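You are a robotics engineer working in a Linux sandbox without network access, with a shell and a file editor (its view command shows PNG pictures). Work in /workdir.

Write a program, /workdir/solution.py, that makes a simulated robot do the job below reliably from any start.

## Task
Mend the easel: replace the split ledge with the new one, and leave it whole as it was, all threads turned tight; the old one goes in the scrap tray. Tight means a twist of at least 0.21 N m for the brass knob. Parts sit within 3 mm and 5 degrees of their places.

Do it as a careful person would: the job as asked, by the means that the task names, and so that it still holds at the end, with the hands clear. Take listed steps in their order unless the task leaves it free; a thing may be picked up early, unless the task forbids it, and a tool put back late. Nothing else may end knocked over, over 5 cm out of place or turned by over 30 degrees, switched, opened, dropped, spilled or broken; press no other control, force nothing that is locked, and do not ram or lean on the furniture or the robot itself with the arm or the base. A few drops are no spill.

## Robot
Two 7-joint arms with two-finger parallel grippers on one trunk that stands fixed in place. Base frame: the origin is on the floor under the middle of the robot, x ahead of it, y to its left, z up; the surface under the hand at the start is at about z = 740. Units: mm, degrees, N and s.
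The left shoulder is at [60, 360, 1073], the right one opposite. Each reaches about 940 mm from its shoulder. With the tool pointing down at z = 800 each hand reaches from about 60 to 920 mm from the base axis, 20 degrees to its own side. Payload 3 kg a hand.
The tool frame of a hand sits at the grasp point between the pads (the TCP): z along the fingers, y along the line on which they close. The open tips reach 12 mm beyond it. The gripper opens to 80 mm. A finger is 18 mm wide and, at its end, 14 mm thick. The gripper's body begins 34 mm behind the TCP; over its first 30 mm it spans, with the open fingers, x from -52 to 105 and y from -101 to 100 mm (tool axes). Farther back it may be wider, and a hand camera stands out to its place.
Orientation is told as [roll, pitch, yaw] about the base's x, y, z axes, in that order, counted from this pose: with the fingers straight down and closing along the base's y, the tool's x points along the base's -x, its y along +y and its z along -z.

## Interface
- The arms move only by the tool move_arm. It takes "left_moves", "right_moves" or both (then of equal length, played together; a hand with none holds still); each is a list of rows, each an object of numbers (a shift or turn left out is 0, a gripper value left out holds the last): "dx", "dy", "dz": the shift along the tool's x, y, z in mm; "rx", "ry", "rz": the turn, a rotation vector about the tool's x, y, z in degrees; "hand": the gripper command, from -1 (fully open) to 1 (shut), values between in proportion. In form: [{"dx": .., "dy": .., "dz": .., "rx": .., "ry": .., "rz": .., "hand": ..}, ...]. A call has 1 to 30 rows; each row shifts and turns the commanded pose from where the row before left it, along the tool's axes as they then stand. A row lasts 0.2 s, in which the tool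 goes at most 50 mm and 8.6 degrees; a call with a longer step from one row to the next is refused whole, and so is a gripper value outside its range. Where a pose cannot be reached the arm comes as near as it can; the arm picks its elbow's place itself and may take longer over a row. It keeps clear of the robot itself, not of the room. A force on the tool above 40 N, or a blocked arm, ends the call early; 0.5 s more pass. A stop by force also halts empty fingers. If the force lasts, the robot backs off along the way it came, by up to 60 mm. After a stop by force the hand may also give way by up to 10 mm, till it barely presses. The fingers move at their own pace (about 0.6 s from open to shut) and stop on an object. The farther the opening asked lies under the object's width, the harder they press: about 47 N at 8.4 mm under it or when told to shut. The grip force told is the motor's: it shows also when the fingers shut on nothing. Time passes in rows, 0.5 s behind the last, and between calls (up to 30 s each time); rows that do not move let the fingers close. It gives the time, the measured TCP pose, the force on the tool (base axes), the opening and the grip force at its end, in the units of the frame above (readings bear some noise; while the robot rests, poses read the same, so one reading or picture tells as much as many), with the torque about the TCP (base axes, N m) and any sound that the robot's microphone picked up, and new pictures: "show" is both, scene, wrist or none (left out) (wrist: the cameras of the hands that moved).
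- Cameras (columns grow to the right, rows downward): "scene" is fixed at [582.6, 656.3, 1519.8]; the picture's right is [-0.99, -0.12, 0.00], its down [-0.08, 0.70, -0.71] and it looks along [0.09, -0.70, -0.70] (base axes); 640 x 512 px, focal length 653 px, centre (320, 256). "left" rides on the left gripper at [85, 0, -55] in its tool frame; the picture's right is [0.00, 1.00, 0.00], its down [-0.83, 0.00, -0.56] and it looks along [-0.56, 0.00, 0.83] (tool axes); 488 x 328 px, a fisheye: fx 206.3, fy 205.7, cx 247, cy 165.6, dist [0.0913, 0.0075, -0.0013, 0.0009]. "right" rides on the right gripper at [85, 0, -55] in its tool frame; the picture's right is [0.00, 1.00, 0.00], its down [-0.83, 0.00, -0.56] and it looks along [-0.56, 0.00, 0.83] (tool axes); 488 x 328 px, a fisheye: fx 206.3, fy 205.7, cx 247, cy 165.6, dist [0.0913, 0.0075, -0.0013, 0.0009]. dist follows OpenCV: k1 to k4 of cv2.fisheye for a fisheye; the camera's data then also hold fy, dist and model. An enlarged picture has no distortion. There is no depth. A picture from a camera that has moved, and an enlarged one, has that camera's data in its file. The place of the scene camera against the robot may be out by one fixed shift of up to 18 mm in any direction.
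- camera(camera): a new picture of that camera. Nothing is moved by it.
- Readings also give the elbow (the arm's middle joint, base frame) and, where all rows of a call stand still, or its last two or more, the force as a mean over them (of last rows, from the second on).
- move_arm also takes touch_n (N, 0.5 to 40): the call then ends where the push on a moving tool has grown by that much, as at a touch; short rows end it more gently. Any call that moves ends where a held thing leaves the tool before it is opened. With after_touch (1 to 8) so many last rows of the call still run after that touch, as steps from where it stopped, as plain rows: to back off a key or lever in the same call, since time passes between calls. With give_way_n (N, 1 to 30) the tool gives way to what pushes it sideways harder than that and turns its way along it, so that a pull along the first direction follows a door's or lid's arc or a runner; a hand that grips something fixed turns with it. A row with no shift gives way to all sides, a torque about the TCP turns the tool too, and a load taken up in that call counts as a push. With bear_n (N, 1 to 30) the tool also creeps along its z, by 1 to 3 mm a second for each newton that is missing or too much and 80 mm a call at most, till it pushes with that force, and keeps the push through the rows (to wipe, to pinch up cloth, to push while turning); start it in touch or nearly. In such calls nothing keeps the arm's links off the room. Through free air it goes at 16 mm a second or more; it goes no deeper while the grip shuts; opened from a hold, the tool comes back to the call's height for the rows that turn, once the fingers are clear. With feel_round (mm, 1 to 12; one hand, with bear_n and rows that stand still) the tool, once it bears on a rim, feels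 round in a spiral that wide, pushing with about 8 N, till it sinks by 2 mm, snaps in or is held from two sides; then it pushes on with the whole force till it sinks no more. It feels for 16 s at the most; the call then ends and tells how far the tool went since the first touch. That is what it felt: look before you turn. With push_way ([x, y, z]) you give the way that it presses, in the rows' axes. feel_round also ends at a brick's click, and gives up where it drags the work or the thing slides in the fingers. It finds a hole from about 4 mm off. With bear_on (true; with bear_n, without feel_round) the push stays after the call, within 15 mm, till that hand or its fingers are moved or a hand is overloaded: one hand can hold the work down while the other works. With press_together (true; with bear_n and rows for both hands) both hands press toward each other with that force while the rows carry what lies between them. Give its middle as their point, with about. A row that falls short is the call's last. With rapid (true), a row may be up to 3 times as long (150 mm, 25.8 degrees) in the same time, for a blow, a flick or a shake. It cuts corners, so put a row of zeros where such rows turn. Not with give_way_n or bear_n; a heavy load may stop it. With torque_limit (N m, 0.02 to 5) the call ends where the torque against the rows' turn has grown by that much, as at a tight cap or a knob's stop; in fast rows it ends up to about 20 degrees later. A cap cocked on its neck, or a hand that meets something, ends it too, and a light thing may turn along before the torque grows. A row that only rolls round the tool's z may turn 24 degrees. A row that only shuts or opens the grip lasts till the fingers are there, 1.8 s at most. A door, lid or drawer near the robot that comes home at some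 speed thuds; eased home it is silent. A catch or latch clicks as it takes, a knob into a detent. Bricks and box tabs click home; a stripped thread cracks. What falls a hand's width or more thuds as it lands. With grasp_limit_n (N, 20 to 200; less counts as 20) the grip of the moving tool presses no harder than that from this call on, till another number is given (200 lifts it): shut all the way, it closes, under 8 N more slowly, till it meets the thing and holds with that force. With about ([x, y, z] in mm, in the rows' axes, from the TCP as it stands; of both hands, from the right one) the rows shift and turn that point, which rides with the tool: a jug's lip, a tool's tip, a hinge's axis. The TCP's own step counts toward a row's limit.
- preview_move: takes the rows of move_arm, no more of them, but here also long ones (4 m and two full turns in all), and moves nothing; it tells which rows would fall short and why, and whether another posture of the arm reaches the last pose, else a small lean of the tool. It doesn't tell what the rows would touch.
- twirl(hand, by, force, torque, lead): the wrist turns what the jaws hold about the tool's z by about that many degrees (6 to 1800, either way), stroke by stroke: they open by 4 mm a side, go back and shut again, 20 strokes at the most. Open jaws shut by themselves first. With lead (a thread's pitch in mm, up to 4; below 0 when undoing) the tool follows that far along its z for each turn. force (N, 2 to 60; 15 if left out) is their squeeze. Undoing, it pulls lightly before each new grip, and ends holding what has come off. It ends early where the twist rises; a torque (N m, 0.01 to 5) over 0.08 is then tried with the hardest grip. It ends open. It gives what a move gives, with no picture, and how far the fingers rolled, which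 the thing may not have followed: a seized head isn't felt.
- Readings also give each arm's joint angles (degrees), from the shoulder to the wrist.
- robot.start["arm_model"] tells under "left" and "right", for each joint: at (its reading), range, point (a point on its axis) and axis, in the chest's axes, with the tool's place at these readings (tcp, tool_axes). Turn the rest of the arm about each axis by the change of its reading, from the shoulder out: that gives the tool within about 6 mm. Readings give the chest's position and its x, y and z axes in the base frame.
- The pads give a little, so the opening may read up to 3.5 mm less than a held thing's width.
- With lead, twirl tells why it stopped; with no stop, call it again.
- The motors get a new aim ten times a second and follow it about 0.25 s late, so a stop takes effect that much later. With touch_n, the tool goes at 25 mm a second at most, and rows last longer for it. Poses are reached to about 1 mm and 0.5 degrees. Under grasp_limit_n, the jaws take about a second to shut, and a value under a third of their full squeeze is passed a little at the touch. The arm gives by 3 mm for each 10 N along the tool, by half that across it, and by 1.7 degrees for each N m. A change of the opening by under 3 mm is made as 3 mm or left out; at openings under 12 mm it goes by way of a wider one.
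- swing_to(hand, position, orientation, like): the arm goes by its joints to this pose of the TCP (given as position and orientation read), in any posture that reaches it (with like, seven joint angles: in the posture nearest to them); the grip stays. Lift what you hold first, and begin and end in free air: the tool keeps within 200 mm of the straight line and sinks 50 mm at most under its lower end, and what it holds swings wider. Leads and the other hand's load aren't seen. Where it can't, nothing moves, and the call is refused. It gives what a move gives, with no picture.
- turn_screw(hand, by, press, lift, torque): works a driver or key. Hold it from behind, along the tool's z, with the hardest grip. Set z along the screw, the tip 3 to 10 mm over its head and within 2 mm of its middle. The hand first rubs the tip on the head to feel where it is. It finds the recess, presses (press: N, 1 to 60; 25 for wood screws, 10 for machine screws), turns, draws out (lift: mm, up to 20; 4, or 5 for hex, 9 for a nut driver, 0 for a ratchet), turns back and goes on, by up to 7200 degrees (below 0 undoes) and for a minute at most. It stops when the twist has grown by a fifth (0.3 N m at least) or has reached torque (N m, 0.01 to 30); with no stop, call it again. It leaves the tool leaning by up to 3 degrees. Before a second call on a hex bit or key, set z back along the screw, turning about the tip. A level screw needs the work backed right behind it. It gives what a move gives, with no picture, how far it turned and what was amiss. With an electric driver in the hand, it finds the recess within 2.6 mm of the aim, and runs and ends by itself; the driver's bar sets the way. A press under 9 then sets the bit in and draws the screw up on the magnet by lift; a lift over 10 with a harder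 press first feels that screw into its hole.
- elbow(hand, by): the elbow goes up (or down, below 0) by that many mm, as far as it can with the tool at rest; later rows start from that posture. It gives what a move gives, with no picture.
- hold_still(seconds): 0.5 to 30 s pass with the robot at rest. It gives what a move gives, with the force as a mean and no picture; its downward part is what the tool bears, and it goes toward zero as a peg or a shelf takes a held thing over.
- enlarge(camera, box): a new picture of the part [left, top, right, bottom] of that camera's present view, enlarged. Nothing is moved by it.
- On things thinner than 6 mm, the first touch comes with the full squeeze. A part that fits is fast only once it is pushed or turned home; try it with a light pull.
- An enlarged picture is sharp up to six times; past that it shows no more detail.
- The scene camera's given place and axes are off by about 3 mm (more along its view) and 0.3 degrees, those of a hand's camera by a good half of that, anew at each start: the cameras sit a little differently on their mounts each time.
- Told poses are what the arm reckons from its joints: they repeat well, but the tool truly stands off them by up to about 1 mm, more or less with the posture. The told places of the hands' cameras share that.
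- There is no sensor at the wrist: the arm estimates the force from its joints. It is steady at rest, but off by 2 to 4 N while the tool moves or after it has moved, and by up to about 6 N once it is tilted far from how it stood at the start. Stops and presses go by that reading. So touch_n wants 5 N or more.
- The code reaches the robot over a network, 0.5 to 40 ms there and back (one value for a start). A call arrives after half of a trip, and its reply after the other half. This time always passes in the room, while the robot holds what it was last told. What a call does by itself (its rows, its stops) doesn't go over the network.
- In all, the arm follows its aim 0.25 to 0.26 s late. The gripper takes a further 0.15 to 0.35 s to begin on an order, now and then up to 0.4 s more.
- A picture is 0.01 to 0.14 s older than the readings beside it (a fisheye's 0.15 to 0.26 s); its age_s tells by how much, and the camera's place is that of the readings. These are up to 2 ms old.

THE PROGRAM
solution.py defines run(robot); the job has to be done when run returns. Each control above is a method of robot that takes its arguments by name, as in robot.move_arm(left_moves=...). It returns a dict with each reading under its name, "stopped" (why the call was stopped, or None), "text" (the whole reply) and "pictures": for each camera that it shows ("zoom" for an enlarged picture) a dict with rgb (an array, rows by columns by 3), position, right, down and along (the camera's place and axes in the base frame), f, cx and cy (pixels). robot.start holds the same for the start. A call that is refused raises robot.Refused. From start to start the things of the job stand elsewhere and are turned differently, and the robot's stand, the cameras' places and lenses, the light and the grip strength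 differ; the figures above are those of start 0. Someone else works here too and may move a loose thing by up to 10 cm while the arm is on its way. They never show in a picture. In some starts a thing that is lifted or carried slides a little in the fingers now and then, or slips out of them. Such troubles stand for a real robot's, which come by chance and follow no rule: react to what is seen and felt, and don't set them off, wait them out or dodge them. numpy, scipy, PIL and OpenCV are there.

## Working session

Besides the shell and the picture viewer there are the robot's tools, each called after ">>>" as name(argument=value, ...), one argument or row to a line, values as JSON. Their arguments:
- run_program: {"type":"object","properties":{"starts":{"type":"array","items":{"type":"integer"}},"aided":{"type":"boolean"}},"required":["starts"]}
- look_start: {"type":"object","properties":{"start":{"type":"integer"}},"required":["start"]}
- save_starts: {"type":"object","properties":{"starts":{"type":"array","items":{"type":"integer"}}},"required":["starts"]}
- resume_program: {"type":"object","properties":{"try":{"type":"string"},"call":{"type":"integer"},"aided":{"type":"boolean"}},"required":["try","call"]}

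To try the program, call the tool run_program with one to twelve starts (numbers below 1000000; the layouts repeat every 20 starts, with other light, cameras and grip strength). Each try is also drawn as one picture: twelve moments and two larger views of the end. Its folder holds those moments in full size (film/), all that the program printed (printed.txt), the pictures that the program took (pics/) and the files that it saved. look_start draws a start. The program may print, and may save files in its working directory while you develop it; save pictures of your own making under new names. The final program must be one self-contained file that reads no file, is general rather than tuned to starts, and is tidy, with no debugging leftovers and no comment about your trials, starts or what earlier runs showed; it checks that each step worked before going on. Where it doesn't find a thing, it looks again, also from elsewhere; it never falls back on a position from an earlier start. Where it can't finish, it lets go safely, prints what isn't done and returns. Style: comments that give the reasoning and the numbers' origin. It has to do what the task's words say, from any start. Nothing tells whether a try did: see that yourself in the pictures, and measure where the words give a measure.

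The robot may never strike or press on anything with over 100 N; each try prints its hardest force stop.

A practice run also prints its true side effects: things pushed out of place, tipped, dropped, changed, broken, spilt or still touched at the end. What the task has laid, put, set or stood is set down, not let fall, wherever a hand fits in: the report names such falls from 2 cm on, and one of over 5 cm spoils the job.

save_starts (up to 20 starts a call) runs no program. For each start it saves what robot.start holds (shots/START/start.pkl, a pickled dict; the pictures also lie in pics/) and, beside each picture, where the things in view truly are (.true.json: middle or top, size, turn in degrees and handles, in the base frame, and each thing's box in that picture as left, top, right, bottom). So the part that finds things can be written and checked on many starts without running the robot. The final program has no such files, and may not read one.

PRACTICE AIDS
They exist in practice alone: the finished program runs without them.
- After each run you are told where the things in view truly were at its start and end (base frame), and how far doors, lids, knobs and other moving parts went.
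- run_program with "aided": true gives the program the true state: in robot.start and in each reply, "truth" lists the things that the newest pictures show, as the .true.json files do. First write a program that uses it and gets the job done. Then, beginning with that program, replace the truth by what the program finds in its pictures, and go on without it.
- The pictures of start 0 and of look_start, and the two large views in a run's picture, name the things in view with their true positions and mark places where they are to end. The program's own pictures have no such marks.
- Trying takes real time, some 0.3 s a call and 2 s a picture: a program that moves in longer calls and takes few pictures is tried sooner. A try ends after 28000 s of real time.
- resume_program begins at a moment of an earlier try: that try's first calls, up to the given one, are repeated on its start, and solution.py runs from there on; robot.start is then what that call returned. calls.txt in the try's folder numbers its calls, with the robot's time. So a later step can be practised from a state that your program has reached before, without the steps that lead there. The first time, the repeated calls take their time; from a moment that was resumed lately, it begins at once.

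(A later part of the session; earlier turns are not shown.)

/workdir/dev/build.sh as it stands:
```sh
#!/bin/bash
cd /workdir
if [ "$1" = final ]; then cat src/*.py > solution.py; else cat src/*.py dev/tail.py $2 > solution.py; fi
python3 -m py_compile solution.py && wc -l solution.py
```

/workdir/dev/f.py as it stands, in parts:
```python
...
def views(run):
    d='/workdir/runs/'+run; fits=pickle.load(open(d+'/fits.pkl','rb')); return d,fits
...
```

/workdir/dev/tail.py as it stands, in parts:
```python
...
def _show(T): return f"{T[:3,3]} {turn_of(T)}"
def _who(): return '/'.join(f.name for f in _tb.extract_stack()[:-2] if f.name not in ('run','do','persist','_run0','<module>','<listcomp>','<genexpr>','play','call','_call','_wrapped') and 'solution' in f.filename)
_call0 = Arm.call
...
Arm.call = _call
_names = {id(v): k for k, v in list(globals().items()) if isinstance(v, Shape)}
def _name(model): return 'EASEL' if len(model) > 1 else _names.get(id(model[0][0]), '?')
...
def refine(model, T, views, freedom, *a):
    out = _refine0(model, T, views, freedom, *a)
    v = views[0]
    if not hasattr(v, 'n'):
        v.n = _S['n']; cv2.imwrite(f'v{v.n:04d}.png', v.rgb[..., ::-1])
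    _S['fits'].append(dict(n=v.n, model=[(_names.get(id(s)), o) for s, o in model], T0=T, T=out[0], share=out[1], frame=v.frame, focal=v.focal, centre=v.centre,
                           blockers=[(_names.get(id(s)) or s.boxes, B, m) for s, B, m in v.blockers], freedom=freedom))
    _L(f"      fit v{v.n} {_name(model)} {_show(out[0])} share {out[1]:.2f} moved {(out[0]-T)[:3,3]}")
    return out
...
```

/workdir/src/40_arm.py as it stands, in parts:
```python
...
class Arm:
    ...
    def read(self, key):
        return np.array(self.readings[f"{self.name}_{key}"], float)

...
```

```bash
cd /workdir; sed -n '421,$p' src/50_job.py
```

```text
                         if max(abs(x + 5) - 55, abs(y) - 85) > 15])
        self.mat_tint = np.nanmedian(self.tints(apply(self.home, ring)), axis=0)

    def tints(self, points):
        """The tints at points of the board, from the last overview that shows them."""
        tints = np.full((len(points), 2), np.nan)
        for view in self.overviews:
            seen = view.tints(points)
            tints = np.where(np.isnan(seen), tints, seen)
        return tints

    def find_tray(self, arm):
        """The tray is the patch of its size where a picture shows yellow at the heights of both its floor and its rim.

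        A held part hides much of it, so each picture only brings up to date what it shows.
        """
        others = [(shape, T) for shape, T in self.things() if shape is not TRAY]
        start = shifted(self.home, (-100, -220, 0)) if self.tray is None else self.tray  # the right arm's side
        xs, ys = (range(low, high, 3) for low, high in BOARD.T)
        cells = apply(self.home, [(x, y, 0) for x in xs for y in ys])
        for x, y, yaw in (0, 0, 0), (130, 0, 0), (-130, 0, 0), (0, 0, 90), (0, 0, -90), (0, 200, 0), (0, 400, 0):
            view = self.overview(arm, start[:2, 3] + (x, y), yaw, 250, others)
            tint = np.minimum(*(view.tints(cells + (0, 0, z))[:, 1] for z in (2, 27)))
            self.yellow = np.where(np.isnan(tint), self.yellow, tint > 0.55)  # the tray has 0.9, wood 0.4
            count, patches = cv2.connectedComponents(self.yellow.astype(np.uint8).reshape(len(xs), -1))
            for patch in range(1, count):
                middle, size, angle = cv2.minAreaRect(cells[patches.ravel() == patch, :2].astype(np.float32))
                if np.abs(np.sort(size) - 2 * TRAY.high[:2]).max() < 10:
                    self.tray = pose((*middle, self.floor), angle if size[0] < size[1] else angle - 90)
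                    return
        raise GiveUp("the scrap tray wasn't found")

    def check_seat(self, arm, part):
        """How far off its place on the easel the part shows, by the better of two sides. If by neither, it is lost."""
        part.place, least = ON_EASEL, np.inf
        for x in -30, 30:
            view = self.see_easel(arm, (x, 0, 265))
            view.blockers += [(shape, self.easel @ seat, 1.0) for shape, seat in self.assembly(part)[1:]
                              if shape is RODS or seat[2, 3] > part.seat[2, 3]]
            T, share = refine(part.model, self.easel @ part.seat, [view], SLIDING)
            error = inv(self.easel @ part.seat) @ T
            if share > FAIR and abs(yaw_of(error)) < 5:
                least = min(least, norm(error[:3, 3]))
            if least < IN_PLACE:
                break
        if least > 2 * IN_PLACE:
            part.place, part.fallen = LOST, True
        return least

    def perches(self, arm, part):
        """Yields poses on the easel worth a closer look: over the part's seat, or on a level top."""
        for x in -30, 30:
            view = self.see_easel(arm, (x, 0, 265))
            view.blockers += [(shape, self.easel @ seat, 1.5) for shape, seat in self.assembly()]
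            guesses = [self.easel @ at_height(part.seat, z) for z in np.arange(part.seat[2, 3], STUD_TOP + 1, 4)]
            tops = [seat[2, 3] + shape.boxes[0, 2, 1] for shape, seat in self.assembly() if len(shape.boxes)]
            for top in {min(tops), max(tops)}:
                guesses += part.search(apply(self.easel, (0, 0, top)), [view], 80)
            yield from likely(part.model, [T for T in guesses if self.borne(part, T)], view, part.freedom(FREE))

    def confirm(self, arm, part, guess):
        """The best fit of the part near the guess in pictures from two sides, and its share in the worse of them."""
        middle, views = apply(guess, part.shape.middle), []
        for yaw in 0, 90, -90, 180:
            station = pose(middle + (0, 0, 120), yaw - 90 * arm.side) @ DOWN
            if len(views) < 2 and arm.suits(arm.within_reach(station)):
                self.go_to_look(arm, station)
                view = arm.look(around(part.model, guess, 30), self.things(part))
                if view.in_sight(part.model, guess):
                    views.append(view)
        if len(views) < 2:
            return guess, 0.0
        # Much of the outline is the same with the part turned round or over, so all lies compete.
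        level = part.shape.lowest(guess)
        guesses = [guess] + part.search((*middle[:2], level if level > self.floor + 12 else self.floor), views, 24, 3)
        fits = [refine(part.model, T, views, part.freedom(FREE), (5, 3, 2, 1.3, 0.9)) for T in guesses]
        T, _ = best([(guess, 0.0)] + [(T, share) for T, share in fits if self.borne(part, T)])
        T, _ = refine(part.model, T, views, part.freedom(FREE))
        if not self.borne(part, T) or not all(view.in_sight(part.model, T) and part.shows(T, 1, view) for view in views):
            return T, 0.0
        return T, min(refine(part.model, T, [view], SHIFTING, (0.9,))[1] for view in views)

    def recover(self, arm, part):
        """Hunts for a lost part, first where it may have fallen. A middling fit only counts if no better turns up."""
        def guesses():
            if part.fallen and gap([(part.shape, self.beneath(part))], [(FOOT, self.easel)]) < 30:
                yield from self.perches(arm, part)
            elif part.fallen:
                yield self.beneath(part)
            yield from self.hunt(arm, part.model, part.pose, part.search, self.things(part), part.freedom(FREE))
        T, share = None, 0.0
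        for guess in guesses():
            T, share = best([(T, share), self.confirm(arm, part, guess)])
            if share > part.least_share + 0.17:
                break
        if share < part.least_share:
            raise GiveUp(f"the {part.name} wasn't found lying so that it can be taken")
        part.place, part.pose = LOOSE, T
        # Back on its seat, it is held in line by the rods. A knob's thread holds it up to 7 mm higher.
        error = inv(self.easel @ part.seat) @ T
        if norm(error[:2, 3]) < 3 and tilt_of(error) < 5 and abs(error[2, 3]) < (8 if part.shape is KNOB else 2):
            if part.shape is KNOB:
                part.place, part.seat[2, 3] = ON_EASEL, T[2, 3] - self.floor
            elif abs(yaw_of(error)) < 5:
                part.place = ON_EASEL

    def find(self, arm, part):
        """Looks at the part from close above its grip; where it isn't there, hunts for it."""
        if part.place == LOOSE:
            station = upright(part.pose @ self.choose_grip(arm, part).pose) @ DOWN
            self.go_to_look(arm, shifted(station, (0, 0, 70)))
            T, share, view = self.examine(arm, part.model, part.pose, part.freedom(FREE), self.things(part))
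            if part.shows(T, share, view) and view.in_sight(part.model, T) and self.borne(part, T):
                part.pose = T
            else:
                part.place = LOST
        if part.place == LOST:
            self.recover(arm, part)
        if part.place == ON_EASEL:
            part.grip = part.grips[0]
            self.see_easel(arm, (*(part.seat @ part.grip.pose)[:2, 3], 255))
            part.pose = self.easel @ part.seat
        else:
            part.grip = self.choose_grip(arm, part)

    def see_load(self, arm):
        """Measures how the part sits in the fingers, where it may have slid; tells whether it could."""
        part, H = arm.load, arm.pose
        view = arm.look(around(part.model, H @ part.in_hand, 6), at_load=True)
        # Between flat pads it can only shift, and tip about the line on which they close.
        freedom = part.freedom(np.column_stack([SHIFTING, np.r_[0, 0, 0, H[:3, 1]]]))
        T, share = refine(part.model, H @ part.in_hand, [view], freedom)
        if share < SURE + 0.15 or not part.shows(T, share, view):
            slides = [pose((x, 0, z), turn=(0, tip, 0)) for x in (-6, 0, 6) for z in (-4, 0, 5, 10)
                      for tip in ((0,) if part.shape is KNOB else (-6, 0, 6))]
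            T, share = bettered((T, share), [refine(part.model, H @ slide @ part.in_hand, [view], freedom)
                                             for slide in slides])
        if not part.shows(T, share, view):
            return False
        part.in_hand = inv(H) @ T
        return True

    # ----- taking and laying down -----

    def handy(self, arm, H):
        """Whether that pose of the tool suits the arm, and keeps its wrist off the walls."""
        return arm.suits(H) and np.allclose(self.onto_board(H @ WRIST), H @ WRIST)

    def choose_grip(self, arm, part):
        """The first grip that is handy, leaves the hand 8 mm and hasn't failed; else the next best."""
        def merit(grip):
            hand = grip.hand(part.pose)
            return min(gap([hand], self.things(part)), 8) - 3 * grip.failures - (0 if self.handy(arm, hand[1]) else 9)
        return max(part.grips_at(part.pose), key=merit)

    def reach_round(self, arm, part):
        """Brings the open fingers round the part, and makes sure by a last look that it is still there."""
        self.find(arm, part)
        grip = part.grip
        target = part.pose @ grip.pose
        if gap([grip.hand(part.pose)], self.things(part)) < 1.5:
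            raise GiveUp(f"the hand has no room at the {part.name}")
        arm.set_fingers(grip.opening)
        grip.failures += 1
        self.go(arm, target)
        if arm.feel_to(shifted(target, (0, 0, 8)), pace=5) > 4 or arm.feel_to(target) > 2.5:
            raise Setback(f"something was in the way to the {part.name}")
        grip.failures -= 1
        self.see_between_fingers(arm, part)
        target = part.pose @ part.grip.pose
        if norm((target - arm.pose)[:3, 3]) > 0.7:
            arm.move(target, pace=2, touch_n=TOUCH_N)

    def see_between_fingers(self, arm, part):
        T, share, view = self.examine(arm, part.model, part.pose, part.freedom(UPRIGHT), self.things(part), 6)
        if not part.shows(T, share, view) or norm((T - part.pose)[:3, 3]) > 7:
            raise Setback(f"the {part.name} was no longer where it had been seen")
        part.pose = T
        if part.shape is KNOB and part.grip.lie is None:  # on a round thing, any grip is the first
            part.pose, part.grip = pose(T[:3, 3], yaw_of(arm.pose) + 90 * arm.side), part.grips[0]

    def clasp(self, arm, part):
        arm.set_fingers(0)
        if not -4.5 < arm.opening - part.grip.width < 2:
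            raise Setback(f"the fingers didn't close on the {part.name} as they should")

    def lift(self, arm, part):
        """Lifts what the fingers have closed on, clear of the rods if it is on them."""
        x, _, z = (inv(arm.pose) @ part.pose @ part.grip.pose)[:3, 3]
        part.in_hand = pose((x, 0, z)) @ inv(part.grip.pose)  # the fingers centre and square it
        arm.load, part.place = part, HELD
        if gap([(part.shape, part.pose)], [(RODS, self.easel)]) < 10:
            self.draw_off(arm)
        self.withdraw(arm)

    def draw_off(self, arm):
        """Straight up along the rods. A part that binds would lift the easel, so it is eased sideways then."""
        part, start = arm.load, arm.pose
        target = shifted(start, (0, 0, max(self.floor + STUD_TOP + 6 - part.shape.lowest(start @ part.in_hand), 1)))
        for nudge in NUDGES:
            left = arm.feel_to(shifted(target, (*nudge, 0)), pace=5)
            if arm.laden:
                arm.feel_to(start, pace=5)
            elif left < 3:
                return
        self.let_go(arm, LOST)
        raise GiveUp(f"the {part.name} binds on the rods")

    def pick(self, arm, part):
        if arm.load is not part:
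            self.reach_round(arm, part)
            self.clasp(arm, part)
            self.lift(arm, part)

    def pick_squarely(self, arm, part):
        """Takes the part by its first grip. Till that can be done, it is laid down anew or tipped toward upright."""
        for _ in range(8):
            self.pick(arm, part)
            if part.grip is part.grips[0]:
                return
            self.park(arm)
        raise GiveUp(f"the {part.name} couldn't be set upright")

    def free_spots(self, arm, part):
        """Bare pieces of mat where the hand fits, now and at the later steps; those near the part's own first."""
        others = self.things(part)
        later = [ledge.grips[0].hand(self.easel @ ledge.seat) for ledge in (self.old, self.new)]
        later += [other.grip.hand(other.pose) for other in self.parts if other.place == LOOSE]
        points = apply(part.laid(), part.shape.points)
        low, high = points.min(0) - 6, points.max(0) + 6
        patch = np.array([(x, y, 0) for x in np.linspace(low[0], high[0], 5) for y in np.linspace(low[1], high[1], 9)])
        spots = product(range(-220, 110, 10), range(-320, 420, 10), (0, -90, 90, 180))
        for x, y, yaw in sorted(spots, key=lambda spot: norm(np.subtract(spot[:2], part.park)) + abs(spot[2])):
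            spot = self.home @ pose((x, y, 0), yaw)
            T = spot @ part.laid()
            hands = [part.grip.hand(T)] + ([] if part.grip.tips else [part.grips_at(T)[0].hand(T)])
            if (all(self.handy(arm, H) and np.allclose(arm.within_reach(H), H) for _, H in hands)
                    and all(norm((T - bad)[:2, 3]) > 50 for bad in self.bad_spots)
                    and self.on_mat(apply(spot, patch)).mean() > 0.95
                    and gap([(part.shape, T)], others + later) > 15 and gap(hands, others) > 10):
                yield T

    def set_down(self, arm, T):
        """Lowers the held part till it is felt to rest at T, and lets go."""
        part = arm.load
        self.go(arm, T @ inv(part.in_hand))
        self.see_load(arm)
        target = T @ inv(part.in_hand)
        if arm.feel_to(shifted(target, (0, 0, 8)), pace=5) < 3:
            arm.feel_to(shifted(target, (0, 0, -14)))
        if arm.pose[2, 3] - target[2, 3] > 6:
            raise Setback(f"the {part.name} met something on its way down")
        self.let_go(arm, LOST if part.grip.tips else LOOSE)  # a tipped part has yet to settle

    def let_go(self, arm, place):
        part = arm.load
        arm.load, part.place, part.pose = None, place, arm.pose @ part.in_hand
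        for grip in part.grips:
            grip.failures = 0
        arm.set_fingers(part.grip.opening)
        self.withdraw(arm)

    def park(self, arm):
        part = arm.load
        spot = next(self.free_spots(arm, part), None)
        if spot is None:
            raise GiveUp(f"there is no room to lay down the {part.name}")
        try:
            self.set_down(arm, spot)
        except Setback:
            if arm.load:
                self.bad_spots.append(spot)
            raise

    # ----- the knobs -----

    def begin_stroke(self, arm, knob, way):
        """Takes the open fingers round the knob to where the last joint has a stroke before it; way 1 tightens.

        The hand follows the knob's height but keeps its axis: an error in centring it anew would
        walk the light easel on by twice that error at each stroke.
        """
        arm.set_fingers(knob.grip.opening)
        arm.roll(arm.side * arm.roll_now - way * STROKE / 2)
        self.see_between_fingers(arm, knob)
        knob.seat[2, 3] = knob.pose[2, 3] - self.floor
        x, y, z = (inv(arm.pose) @ knob.pose @ knob.grip.pose)[:3, 3]
        pull = max(1 - 2 / max(np.hypot(x, y), 1e-6), 0)  # only what is over 2 mm
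        arm.play([{"dx": pull * x, "dy": pull * y, "dz": z}, {}])

    def comes_off(self, arm):
        """A light pull, at which a knob that its thread holds stays put; then a longer one, to weigh it."""
        start, pulled = arm.pose[2, 3], 2.5
        arm.play([{"dz": -2.5}, {}, {}])
        if arm.pose[2, 3] - start > 1.0:
            arm.play([{"dz": -2}] * 3 + [{}])
            if not arm.laden:
                return True
            pulled += 6
        arm.play([{"dz": pulled / 3}] * 3)
        return False

    def unscrew(self, arm, knob):
        self.reach_round(arm, knob)
        for stroke in range(24):  # twice what its six turns take
            self.begin_stroke(arm, knob, -1)
            in_hand, turn = inv(arm.pose) @ knob.pose, STROKE
            if stroke % 4 == 0 and knob.seat[2, 3] < KNOB_Z + 1.5:
                # It takes the hardest grip to break it loose, and a push to keep the easel from turning.
                self.clasp(arm, knob)
                arm.play([{"dz": 2}] + [{"rz": -6}] * 8 + [{"dz": -2}])
                turn -= 48
            arm.set_fingers(LIGHT_GRIP)  # which slips harmlessly at the thread's end
            arm.roll(-turn)
            if knob.seat[2, 3] > KNOB_Z + 4.5 or stroke > 11:
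                self.clasp(arm, knob)
                if self.comes_off(arm):
                    knob.pose, knob.seat[2, 3] = arm.pose @ in_hand, KNOB_Z
                    self.lift(arm, knob)
                    return
        raise Setback(f"the {knob.name} didn't come off")

    def start_thread(self, arm, knob):
        target = self.line_up(arm, knob)
        for nudge in NUDGES:
            arm.move(shifted(target, (*nudge, 14)), pace=5)
            arm.feel_to(shifted(target, (*nudge, 1)), pace=1.5)
            # Its thread takes about 6 mm above the seat; 9 mm above, it stands on the stud's tip.
            if 3.5 < arm.pose[2, 3] - target[2, 3] < 7.7:
                break
        else:
            raise Setback(f"the {knob.name} missed its stud")
        arm.play([{"dz": 0.1, "rz": 8}] * 8, about=knob.in_hand[:3, 3].tolist())
        arm.load, knob.place, knob.pose = None, ON_EASEL, arm.pose @ knob.in_hand
        arm.set_fingers(knob.grip.opening)
        arm.move(knob.pose @ knob.grip.pose, pace=2)

    def tighten(self, arm, knob):
        """A slow stroke with the hardest grip, whose pads slip before the thread suffers; tells whether it is tight.

        The twist wavers as the pads ride over the head's twelve corners, so it is taken as a mean of
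        eight steps. The knob keeps the twist of the peaks, which is more.
        """
        def step(by):
            arm.play([{"rz": by}, {}, {}])
            return arm.read("wrist_torque")[2]
        idle = np.mean([step(2) for _ in range(6)])
        self.clasp(arm, knob)
        arm.play([{"dz": 1.5}])  # the push keeps the easel from turning
        twists, tight = [0.0], False
        while len(twists) <= 24 and not tight:
            # Shorter steps once it resists: a long slip would roll the head out from between the pads.
            twists.append(step(5 if twists[-1] > TIGHT else 7) - idle)
            tight = len(twists) > 8 and np.mean(twists[-8:]) > TIGHT
        arm.play([{"dz": -1.5}])
        return tight

    # ----- the steps -----

    def take_off(self, part):
        arm = self.arm_for(part)
        if part.place == LOST:
            self.recover(arm, part)
        if part.place == ON_EASEL and part.shape is KNOB:
            self.unscrew(arm, part)
        self.pick_squarely(arm, part)
        self.park(arm)

    def scrap(self, part):
        arm = self.arm_for(part)
        self.pick(arm, part)
        self.find_tray(arm)
        # The ledge and the open fingers in its middle, whichever way round suits the wrist.
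        laid = lying(part.shape, part.rest if part.grip.lie is None else part.grip.lie)
        spots = [self.tray @ pose(yaw=yaw) @ pose((4, 0, 4)) @ laid for yaw in (0, 180)]
        self.set_down(arm, min(spots, key=lambda T: abs(arm.roll_at(T @ inv(part.in_hand)))))
        self.find(arm, part)
        points = apply(inv(self.tray) @ part.pose, part.shape.points)
        if (np.abs(points[:, :2]) > TRAY.high[:2]).any() or points[:, 2].min() > 10:
            raise Setback(f"the {part.name} didn't end in the tray")

    def line_up(self, arm, part):
        """Measures easel and held part in the same camera, and returns the tool's pose at the seat."""
        self.pick_squarely(arm, part)
        height = STUD_TOP + PASS_OVER + part.grip.pose[2, 3] - part.shape.low[2]
        # In front of the easel's foot, so that a long part doesn't hide the rods.
        view = self.see_easel(arm, (0, part.seat[1, 3], height) if part.shape is KNOB else (-100, 0, height))
        if arm.load is None:
            raise Setback("the easel had shifted")
        # The parts have play on the rods, so the last word on where to aim comes from the rods alone.
        view.blockers += [(shape, self.easel @ seat, 1.0) for shape, seat in self.assembly()[2:]]
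        T, share = refine(alone(RODS), self.easel, [view], SLIDING, (1.3, 0.9, 0.7))
        if share > FAIR and norm((T - self.easel)[:3, 3]) < 1.5:
            self.easel = T
        measured = self.see_load(arm)
        target = self.easel @ part.seat @ inv(part.in_hand)
        if not measured or not arm.suits(target) or gap([hand_at(target, part.grip.opening)], self.things()) < 1.5:
            self.park(arm)
            raise Setback(f"the {part.name} sat badly in the fingers")
        return target

    def lower_onto_seat(self, arm, part):
        target = self.line_up(arm, part)
        self.go(arm, target)
        # Slowly where it first meets the groove, or the studs and the rods.
        if part is self.canvas:
            levels = [(12, 5), (4, 2)]
        else:
            levels = [(STUD_TOP + 5 - part.seat[2, 3], 5), (166 - part.seat[2, 3], 2), (6, 5)]
        for height, pace in levels:
            if height > 0 and arm.feel_to(shifted(target, (0, 0, height)), pace) > 2:
                break
        if part is self.canvas:
            # Near the groove's back it carries the holder, whose weight lies far back, without tipping it.
            target = shifted(target, self.easel[:3, 0] * 1.0)
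        arm.feel_to(shifted(target, (0, 0, -5)))
        short = arm.pose[2, 3] - target[2, 3]
        if abs(short) > 2.5:
            self.draw_off(arm)
            raise Setback(f"the {part.name} stopped {short:+.0f} mm from the height of its seat")
        self.let_go(arm, ON_EASEL)

    def put_on(self, part):
        arm = self.arm_for(part)
        if part.place != ON_EASEL:
            self.lower_onto_seat(arm, part)
        off = self.check_seat(arm, part)
        # The rods hold the other parts to within 1 mm, but the canvas has 2 mm of play each way.
        if part is self.canvas and part.place == ON_EASEL and off > IN_PLACE:
            self.lower_onto_seat(arm, part)
            off = self.check_seat(arm, part)
        if part.place != ON_EASEL:
            raise Setback(f"the {part.name} didn't show in its place")
        if part is self.canvas and off > 3:
            print(f"The canvas seems to stand {off:.1f} mm off its place.")

    def screw_on(self, knob):
        arm = self.arm_for(knob)
        if knob.place == LOST:
            self.recover(arm, knob)
        if knob.place == ON_EASEL:
            self.reach_round(arm, knob)
        else:
            self.start_thread(arm, knob)
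        for stroke in range(24):
            self.begin_stroke(arm, knob, 1)
            height = knob.seat[2, 3] - KNOB_Z
            if height > 0.7 and stroke < 13:
                arm.set_fingers(LIGHT_GRIP)
                arm.roll(STROKE)
            elif height > 2:
                self.unscrew(arm, knob)
                raise Setback(f"the {knob.name} didn't run down its thread")
            else:
                # The torque reading wanders by 0.1 N m, so it takes two strokes in a row to be believed.
                knob.firm_strokes = knob.firm_strokes + 1 if self.tighten(arm, knob) else 0
            if knob.firm_strokes >= 2:
                arm.set_fingers(knob.grip.opening)
                self.withdraw(arm)
                return
        raise Setback(f"the {knob.name} didn't come tight")

    def back_off(self):
        for arm in self.left, self.right:
            if arm.load is None and arm.read("grip_force") > 5:
                arm.set_fingers(min(arm.opening + 18, 80))
            self.withdraw(arm)

    def persist(self, step, *parts):
        for tries_left in reversed(range(TRIES)):
            try:
                return step(*parts)
            except Setback as setback:
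                if not tries_left:
                    raise
                print(f"Trying again: {setback}.")
                self.back_off()

    def stand_down(self):
        """Lays down what is held, and takes the hands clear."""
        for arm in self.left, self.right:
            with suppress(Setback, GiveUp):
                self.back_off()
                if arm.load:
                    self.persist(self.park, arm)

    def do(self):
        steps = [("find the things", self.survey)]
        steps += [(f"take off the {part.name}", self.take_off, part)
                  for part in (*self.knobs, self.crown, self.holder, self.canvas)]
        steps += [("lay the split ledge in the scrap tray", self.scrap, self.old)]
        steps += [(f"put on the {part.name}", self.put_on, part)
                  for part in (self.new, self.canvas, self.holder, self.crown)]
        steps += [(f"screw the {knob.name} tight", self.screw_on, knob) for knob in self.knobs]
        steps += [("take the hand clear", lambda: self.rest(self.working))]
        for done, (_, *step) in enumerate(steps):
            try:
                self.persist(*step)
            except (Setback, GiveUp) as reason:
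                self.stand_down()
                print(f"Stopped, as {reason}. Not done: {'; '.join(name for name, *_ in steps[done:])}.")
                return
        print("The easel is mended, and the split ledge lies in the scrap tray.")


def run(robot):
    Job(robot).do()
```

```bash
cd /workdir; python3 - <<'E'
p='dev/tail.py'; s=open(p).read()
s=s.replace("""    v = views[0]
    if not hasattr(v, 'n'):
        v.n = _S['n']; cv2.imwrite(f'v{v.n:04d}.png', v.rgb[..., ::-1])
""","""    for v in views[::-1]:
        if not hasattr(v, 'n'): v.n = _S['n']; cv2.imwrite(f'v{v.n:04d}.png', v.rgb[..., ::-1])
""")
s=s.replace("_names = {id(v)", """_look0 = Arm.look
def _look(self, *a, **k):
    v = _look0(self, *a, **k); v.n = _S['n']; cv2.imwrite(f'v{v.n:04d}.png', v.rgb[..., ::-1]); return v
Arm.look = _look
_names = {id(v)""")
s=s.replace("'_call','_wrapped')","'_call','_wrapped','_look')")
open(p,'w').write(s)
E
dev/build.sh dev dev/x_tumble.py; df -h /workdir | tail -1
```

```text
1777 solution.py
/dev/vda        252G  5.8G   76G   8% /
```

>>> run_program(
  starts=[107],
  aided=true,
)

```text
start 107: the program ran to its end; ended at 946 s after 500 calls; force stops 0; side effects: easel holder is still touched; picture: runs/033_start107/film.png
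truly, at the start (base frame, mm): new ledge middle [578.0, 267.0, 760.0], turned 139.0 degrees; little canvas middle [503.0, 35.0, 844.0], turned -90.0 degrees; canvas holder middle [511.0, 35.0, 892.0], turned -90.0 degrees; crown bar middle [522.0, 35.0, 927.0], turned -90.0 degrees; brass knob middle [522.0, 90.0, 945.0], turned -90.0 degrees; brass knob middle [522.0, -20.0, 945.0], turned -90.0 degrees; split ledge middle [511.0, 35.0, 796.0], turned -90.0 degrees; easel scrap top [417.0, -200.0, 753.0], turned -90.0 degrees
truly, at the end (base frame, mm): new ledge middle [391.0, 235.0, 760.0], turned -90.0 degrees; little canvas middle [501.0, 33.0, 844.0], turned -90.0 degrees; canvas holder middle [561.0, 334.0, 876.0], turned -90.0 degrees; crown bar middle [342.0, 75.0, 755.0], turned -90.0 degrees; brass knob middle [395.0, 336.0, 763.0], turned 41.0 degrees; brass knob middle [472.0, 415.0, 761.0], turned -100.0 degrees; split ledge middle [509.0, 34.0, 796.0], turned -90.0 degrees; easel scrap top [417.0, -200.0, 753.0], turned -90.0 degrees; scrap tray middle [417.0, -200.0, 763.0], turned -90.0 degrees; easel foot middle [515.0, 34.0, 845.0], turned -90.0 degrees; shirt tray middle [772.0, 555.0, 785.0], turned -90.0 degrees; yellow shirt middle [774.0, 559.0, 776.0], its own corners (two of the hem, then the upper outer ends) [[669.0, 544.0, 746.0], [758.0, 519.0, 746.0], [843.0, 498.0, 752.0], [703.0, 615.0, 745.0]], the middle of its top edge [875.0, 609.0, 752.0], 21% lying open; repair job board middle [477.0, 35.0, 744.0], turned -90.0 degrees; leaflet middle [829.0, 75.0, 873.0], turned -94.0 degrees
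rec new ledge 1 0.6 loo [56, 232, 12] [-0.0, -0.0, 1.0] #33
TUMBLE new ledge 73 # 48
rec new ledge 1 0.6 loo [-110, 307, 12] [-0.0, -0.0, 1.0] #52
TUMBLE left knob 55 # 185
rec left knob 2 0.75 loo [-127, 301, 14] [0.0, 1.0, 0.0] #195
FAILED left knob the hand has no room at the left knob # 197
TUMBLE right knob 76 # 327
rec right knob 2 0.86 loo [6, 283, 13] [0.0, 0.0, -1.0] #337
rec right knob 1 0.86 loo [-64, 377, 12] [0.0, 0.0, -1.0] #376
rec right knob 4 0.7 loo [-38, 393, 12] [0.0, 0.9, 0.5] #428
rec right knob 1 0.91 loo [-46, 380, 12] [0.0, 0.0, 1.0] #449
FAILED canvas holder there is no room to lay down the canvas holder # 497
real 1729 cpu 272 calls 500 offs None
```

```bash
cd /workdir; python3 dev/l.py 033_start107 183 200 2>/dev/null | cut -c1-220 | head -60; ls runs/033_start107 | head; cat dev/l.py
```

```text
#183 327s l _again/_tumble/_call2 [460.4 324.3 889.6] [-55.2 0.1 -89.8] F[1.3 0.7 -2.1] Tz 0.1 w79.6 g0.0 q7 -88 
#184 328s l move/_play/_call2 [460.1 324. 929.3] [-55.2 0.1 -89.8] F[1. -0.5 -2.2] Tz -0.18 w79.6 g0.0 q7 -88 
#185 330s l move/_play/_call2 [461.2 325. 929.8] [0.2 0.1 -90.1] F[2.8 -0.3 -0.3] Tz 0.08 w79.6 g0.0 q7 -85 
== take_off left knob
== recover left left knob
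#186 331s l move/_play/_call2 [454.3 323.8 882.7] [0.1 0.1 -90.1] F[0.4 1.1 0.1] Tz 0.03 w79.6 g0.0 q7 -85 
#188 334s l move/_play/_call2 [455.8 324.6 882.6] [0. 0. 0.] F[0.5 -0.5 -1.] Tz -0.13 w79.6 g0.1 q7 5 
     fit v187 KNOB [430.6 310.63 764.1] [74.02 -61.32 -61.32] share 0.13 moved [-0.41 -2. 0.91] (14)
 ends v187 KNOB 0.17
 confirm left knob guess [-76.3 289.07 6.56] [0.01 55.2 0.2] -> [-90.42 275.51 14.7] [73.91 -61.51 -61.51] share 0.00 borne True
#190 344s l move/_play/_call2 [444.7 324.6 1050.1] [0.1 -0.1 -89.8] F[1.9 -0.7 -0.9] Tz -0.01 w79.6 g0.0 q7 -80 
     fit v191 KNOB [394.72 335.38 749.4] [0. 0. -0.5] share 0.60 moved [-0.03 -0.72 0.] (40)
#192 354s l move/_play/_call2 [393.8 334.4 879.2] [-0.1 -0.1 -90.3] F[-1. 1.3 -2.7] Tz 0.08 w79.6 g0.1 q7 -82 
#194 358s l move/_play/_call2 [394.7 335. 879.1] [0.2 0.3 0.2] F[0.3 0.5 -0.1] Tz 0.12 w79.6 g0.0 q7 4 
     fit v193 KNOB [385.87 345.66 763.7] [85.84 31.91 31.91] share 0.75 moved [-0.52 0.31 0.5] (14)
 ends v193 KNOB 0.80
 ends v195 KNOB 0.79
     fit v193 KNOB [385.87 345.35 763.11] [85.83 31.91 31.91] share 0.77 moved [0. -0.31 -0.59] (1)
     fit v195 KNOB [386.15 345.72 763.24] [85.83 31.91 31.91] share 0.75 moved [0.28 0.06 -0.46] (1)
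 confirm left knob guess [-126.65 299.85 -2.27] [0. 0. -0.53] -> [-135.17 310.67 14.3] [85.84 31.89 31.89] share 0.75 borne True
#196 365s l move/_play/_call2 [397.1 332.8 836.7] [-0.1 0.2 -49.2] F[-1.2 0.7 -0.5] Tz 0.25 w79.6 g0.1 q7 -44 
     fit v197 KNOB [386.59 344.95 762.41] [85.97 31.38 31.38] share 0.86 moved [0.72 -0.71 -1.29] (3)
 ends v197 KNOB 0.85
!! take_off GiveUp('the hand has no room at the left knob')
== take_off right knob
#198 368s l move/_play/_call2 [396.5 333.6 989.9] [0.1 0. -49.2] F[0.9 1.9 -0.1] Tz -0.02 w79.6 g0.1 q7 -43 
#199 371s l move/_play/_call2 [521. -20. 1004.6] [0. -0.1 -89.9] F[-0.6 0. -1.6] Tz 0.0 w79.6 g0.0 q7 -48 
     fit v200 EASEL [519.67 35.08 749.4] [0. 0. 0.51] share 0.69 moved [-1.56 0.01 0.] (1)
calls.txt
film
film.png
fits.pkl
log.txt
pics
printed.txt
solution.py
v0000.png
v0004.png
import sys,re
# usage: l.py run from to : log lines, only the best fit of each view and model
L=open(f'/workdir/runs/{sys.argv[1]}/log.txt').read().split('\n'); a=int(sys.argv[2]) if len(sys.argv)>2 else 0; b=int(sys.argv[3]) if len(sys.argv)>3 else 1e9
n=0;buf={}
def flush():
    for k,(s,l,c) in buf.items(): print(re.sub(r'\s+',' ',l).replace('[ ','[').replace(' ]',']').join(['    ','']),f'({c})')
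    buf.clear()
for l in L:
    m=re.match(r'#(\d+)',l)
    if m: n=int(m[1])
    if not a<=n<=b: continue
    m=re.match(r'\s+fit (v\d+ \S+) .* share (\S+)',l)
    if m:
        s,l0,c=buf.get(m[1],(-1,'',0)); buf[m[1]]=(float(m[2]),l,c+1) if float(m[2])>s else (s,l0,c+1); continue
    flush()
    if ' look ' in l: continue
    l=re.sub(r'(?<=[lr] )(\S+/)(\S+/\S+/\S+)',r'\2',l); l=re.sub(r'\s+',' ',l).replace('[ ','[').replace(' ]',']').replace("{'touch_n': 6.0}","T").replace('stopped in ','').replace(' (left hand)','').replace('the force on the tool changed by as much as was asked','touch')
    print(l[:190])
flush()
```

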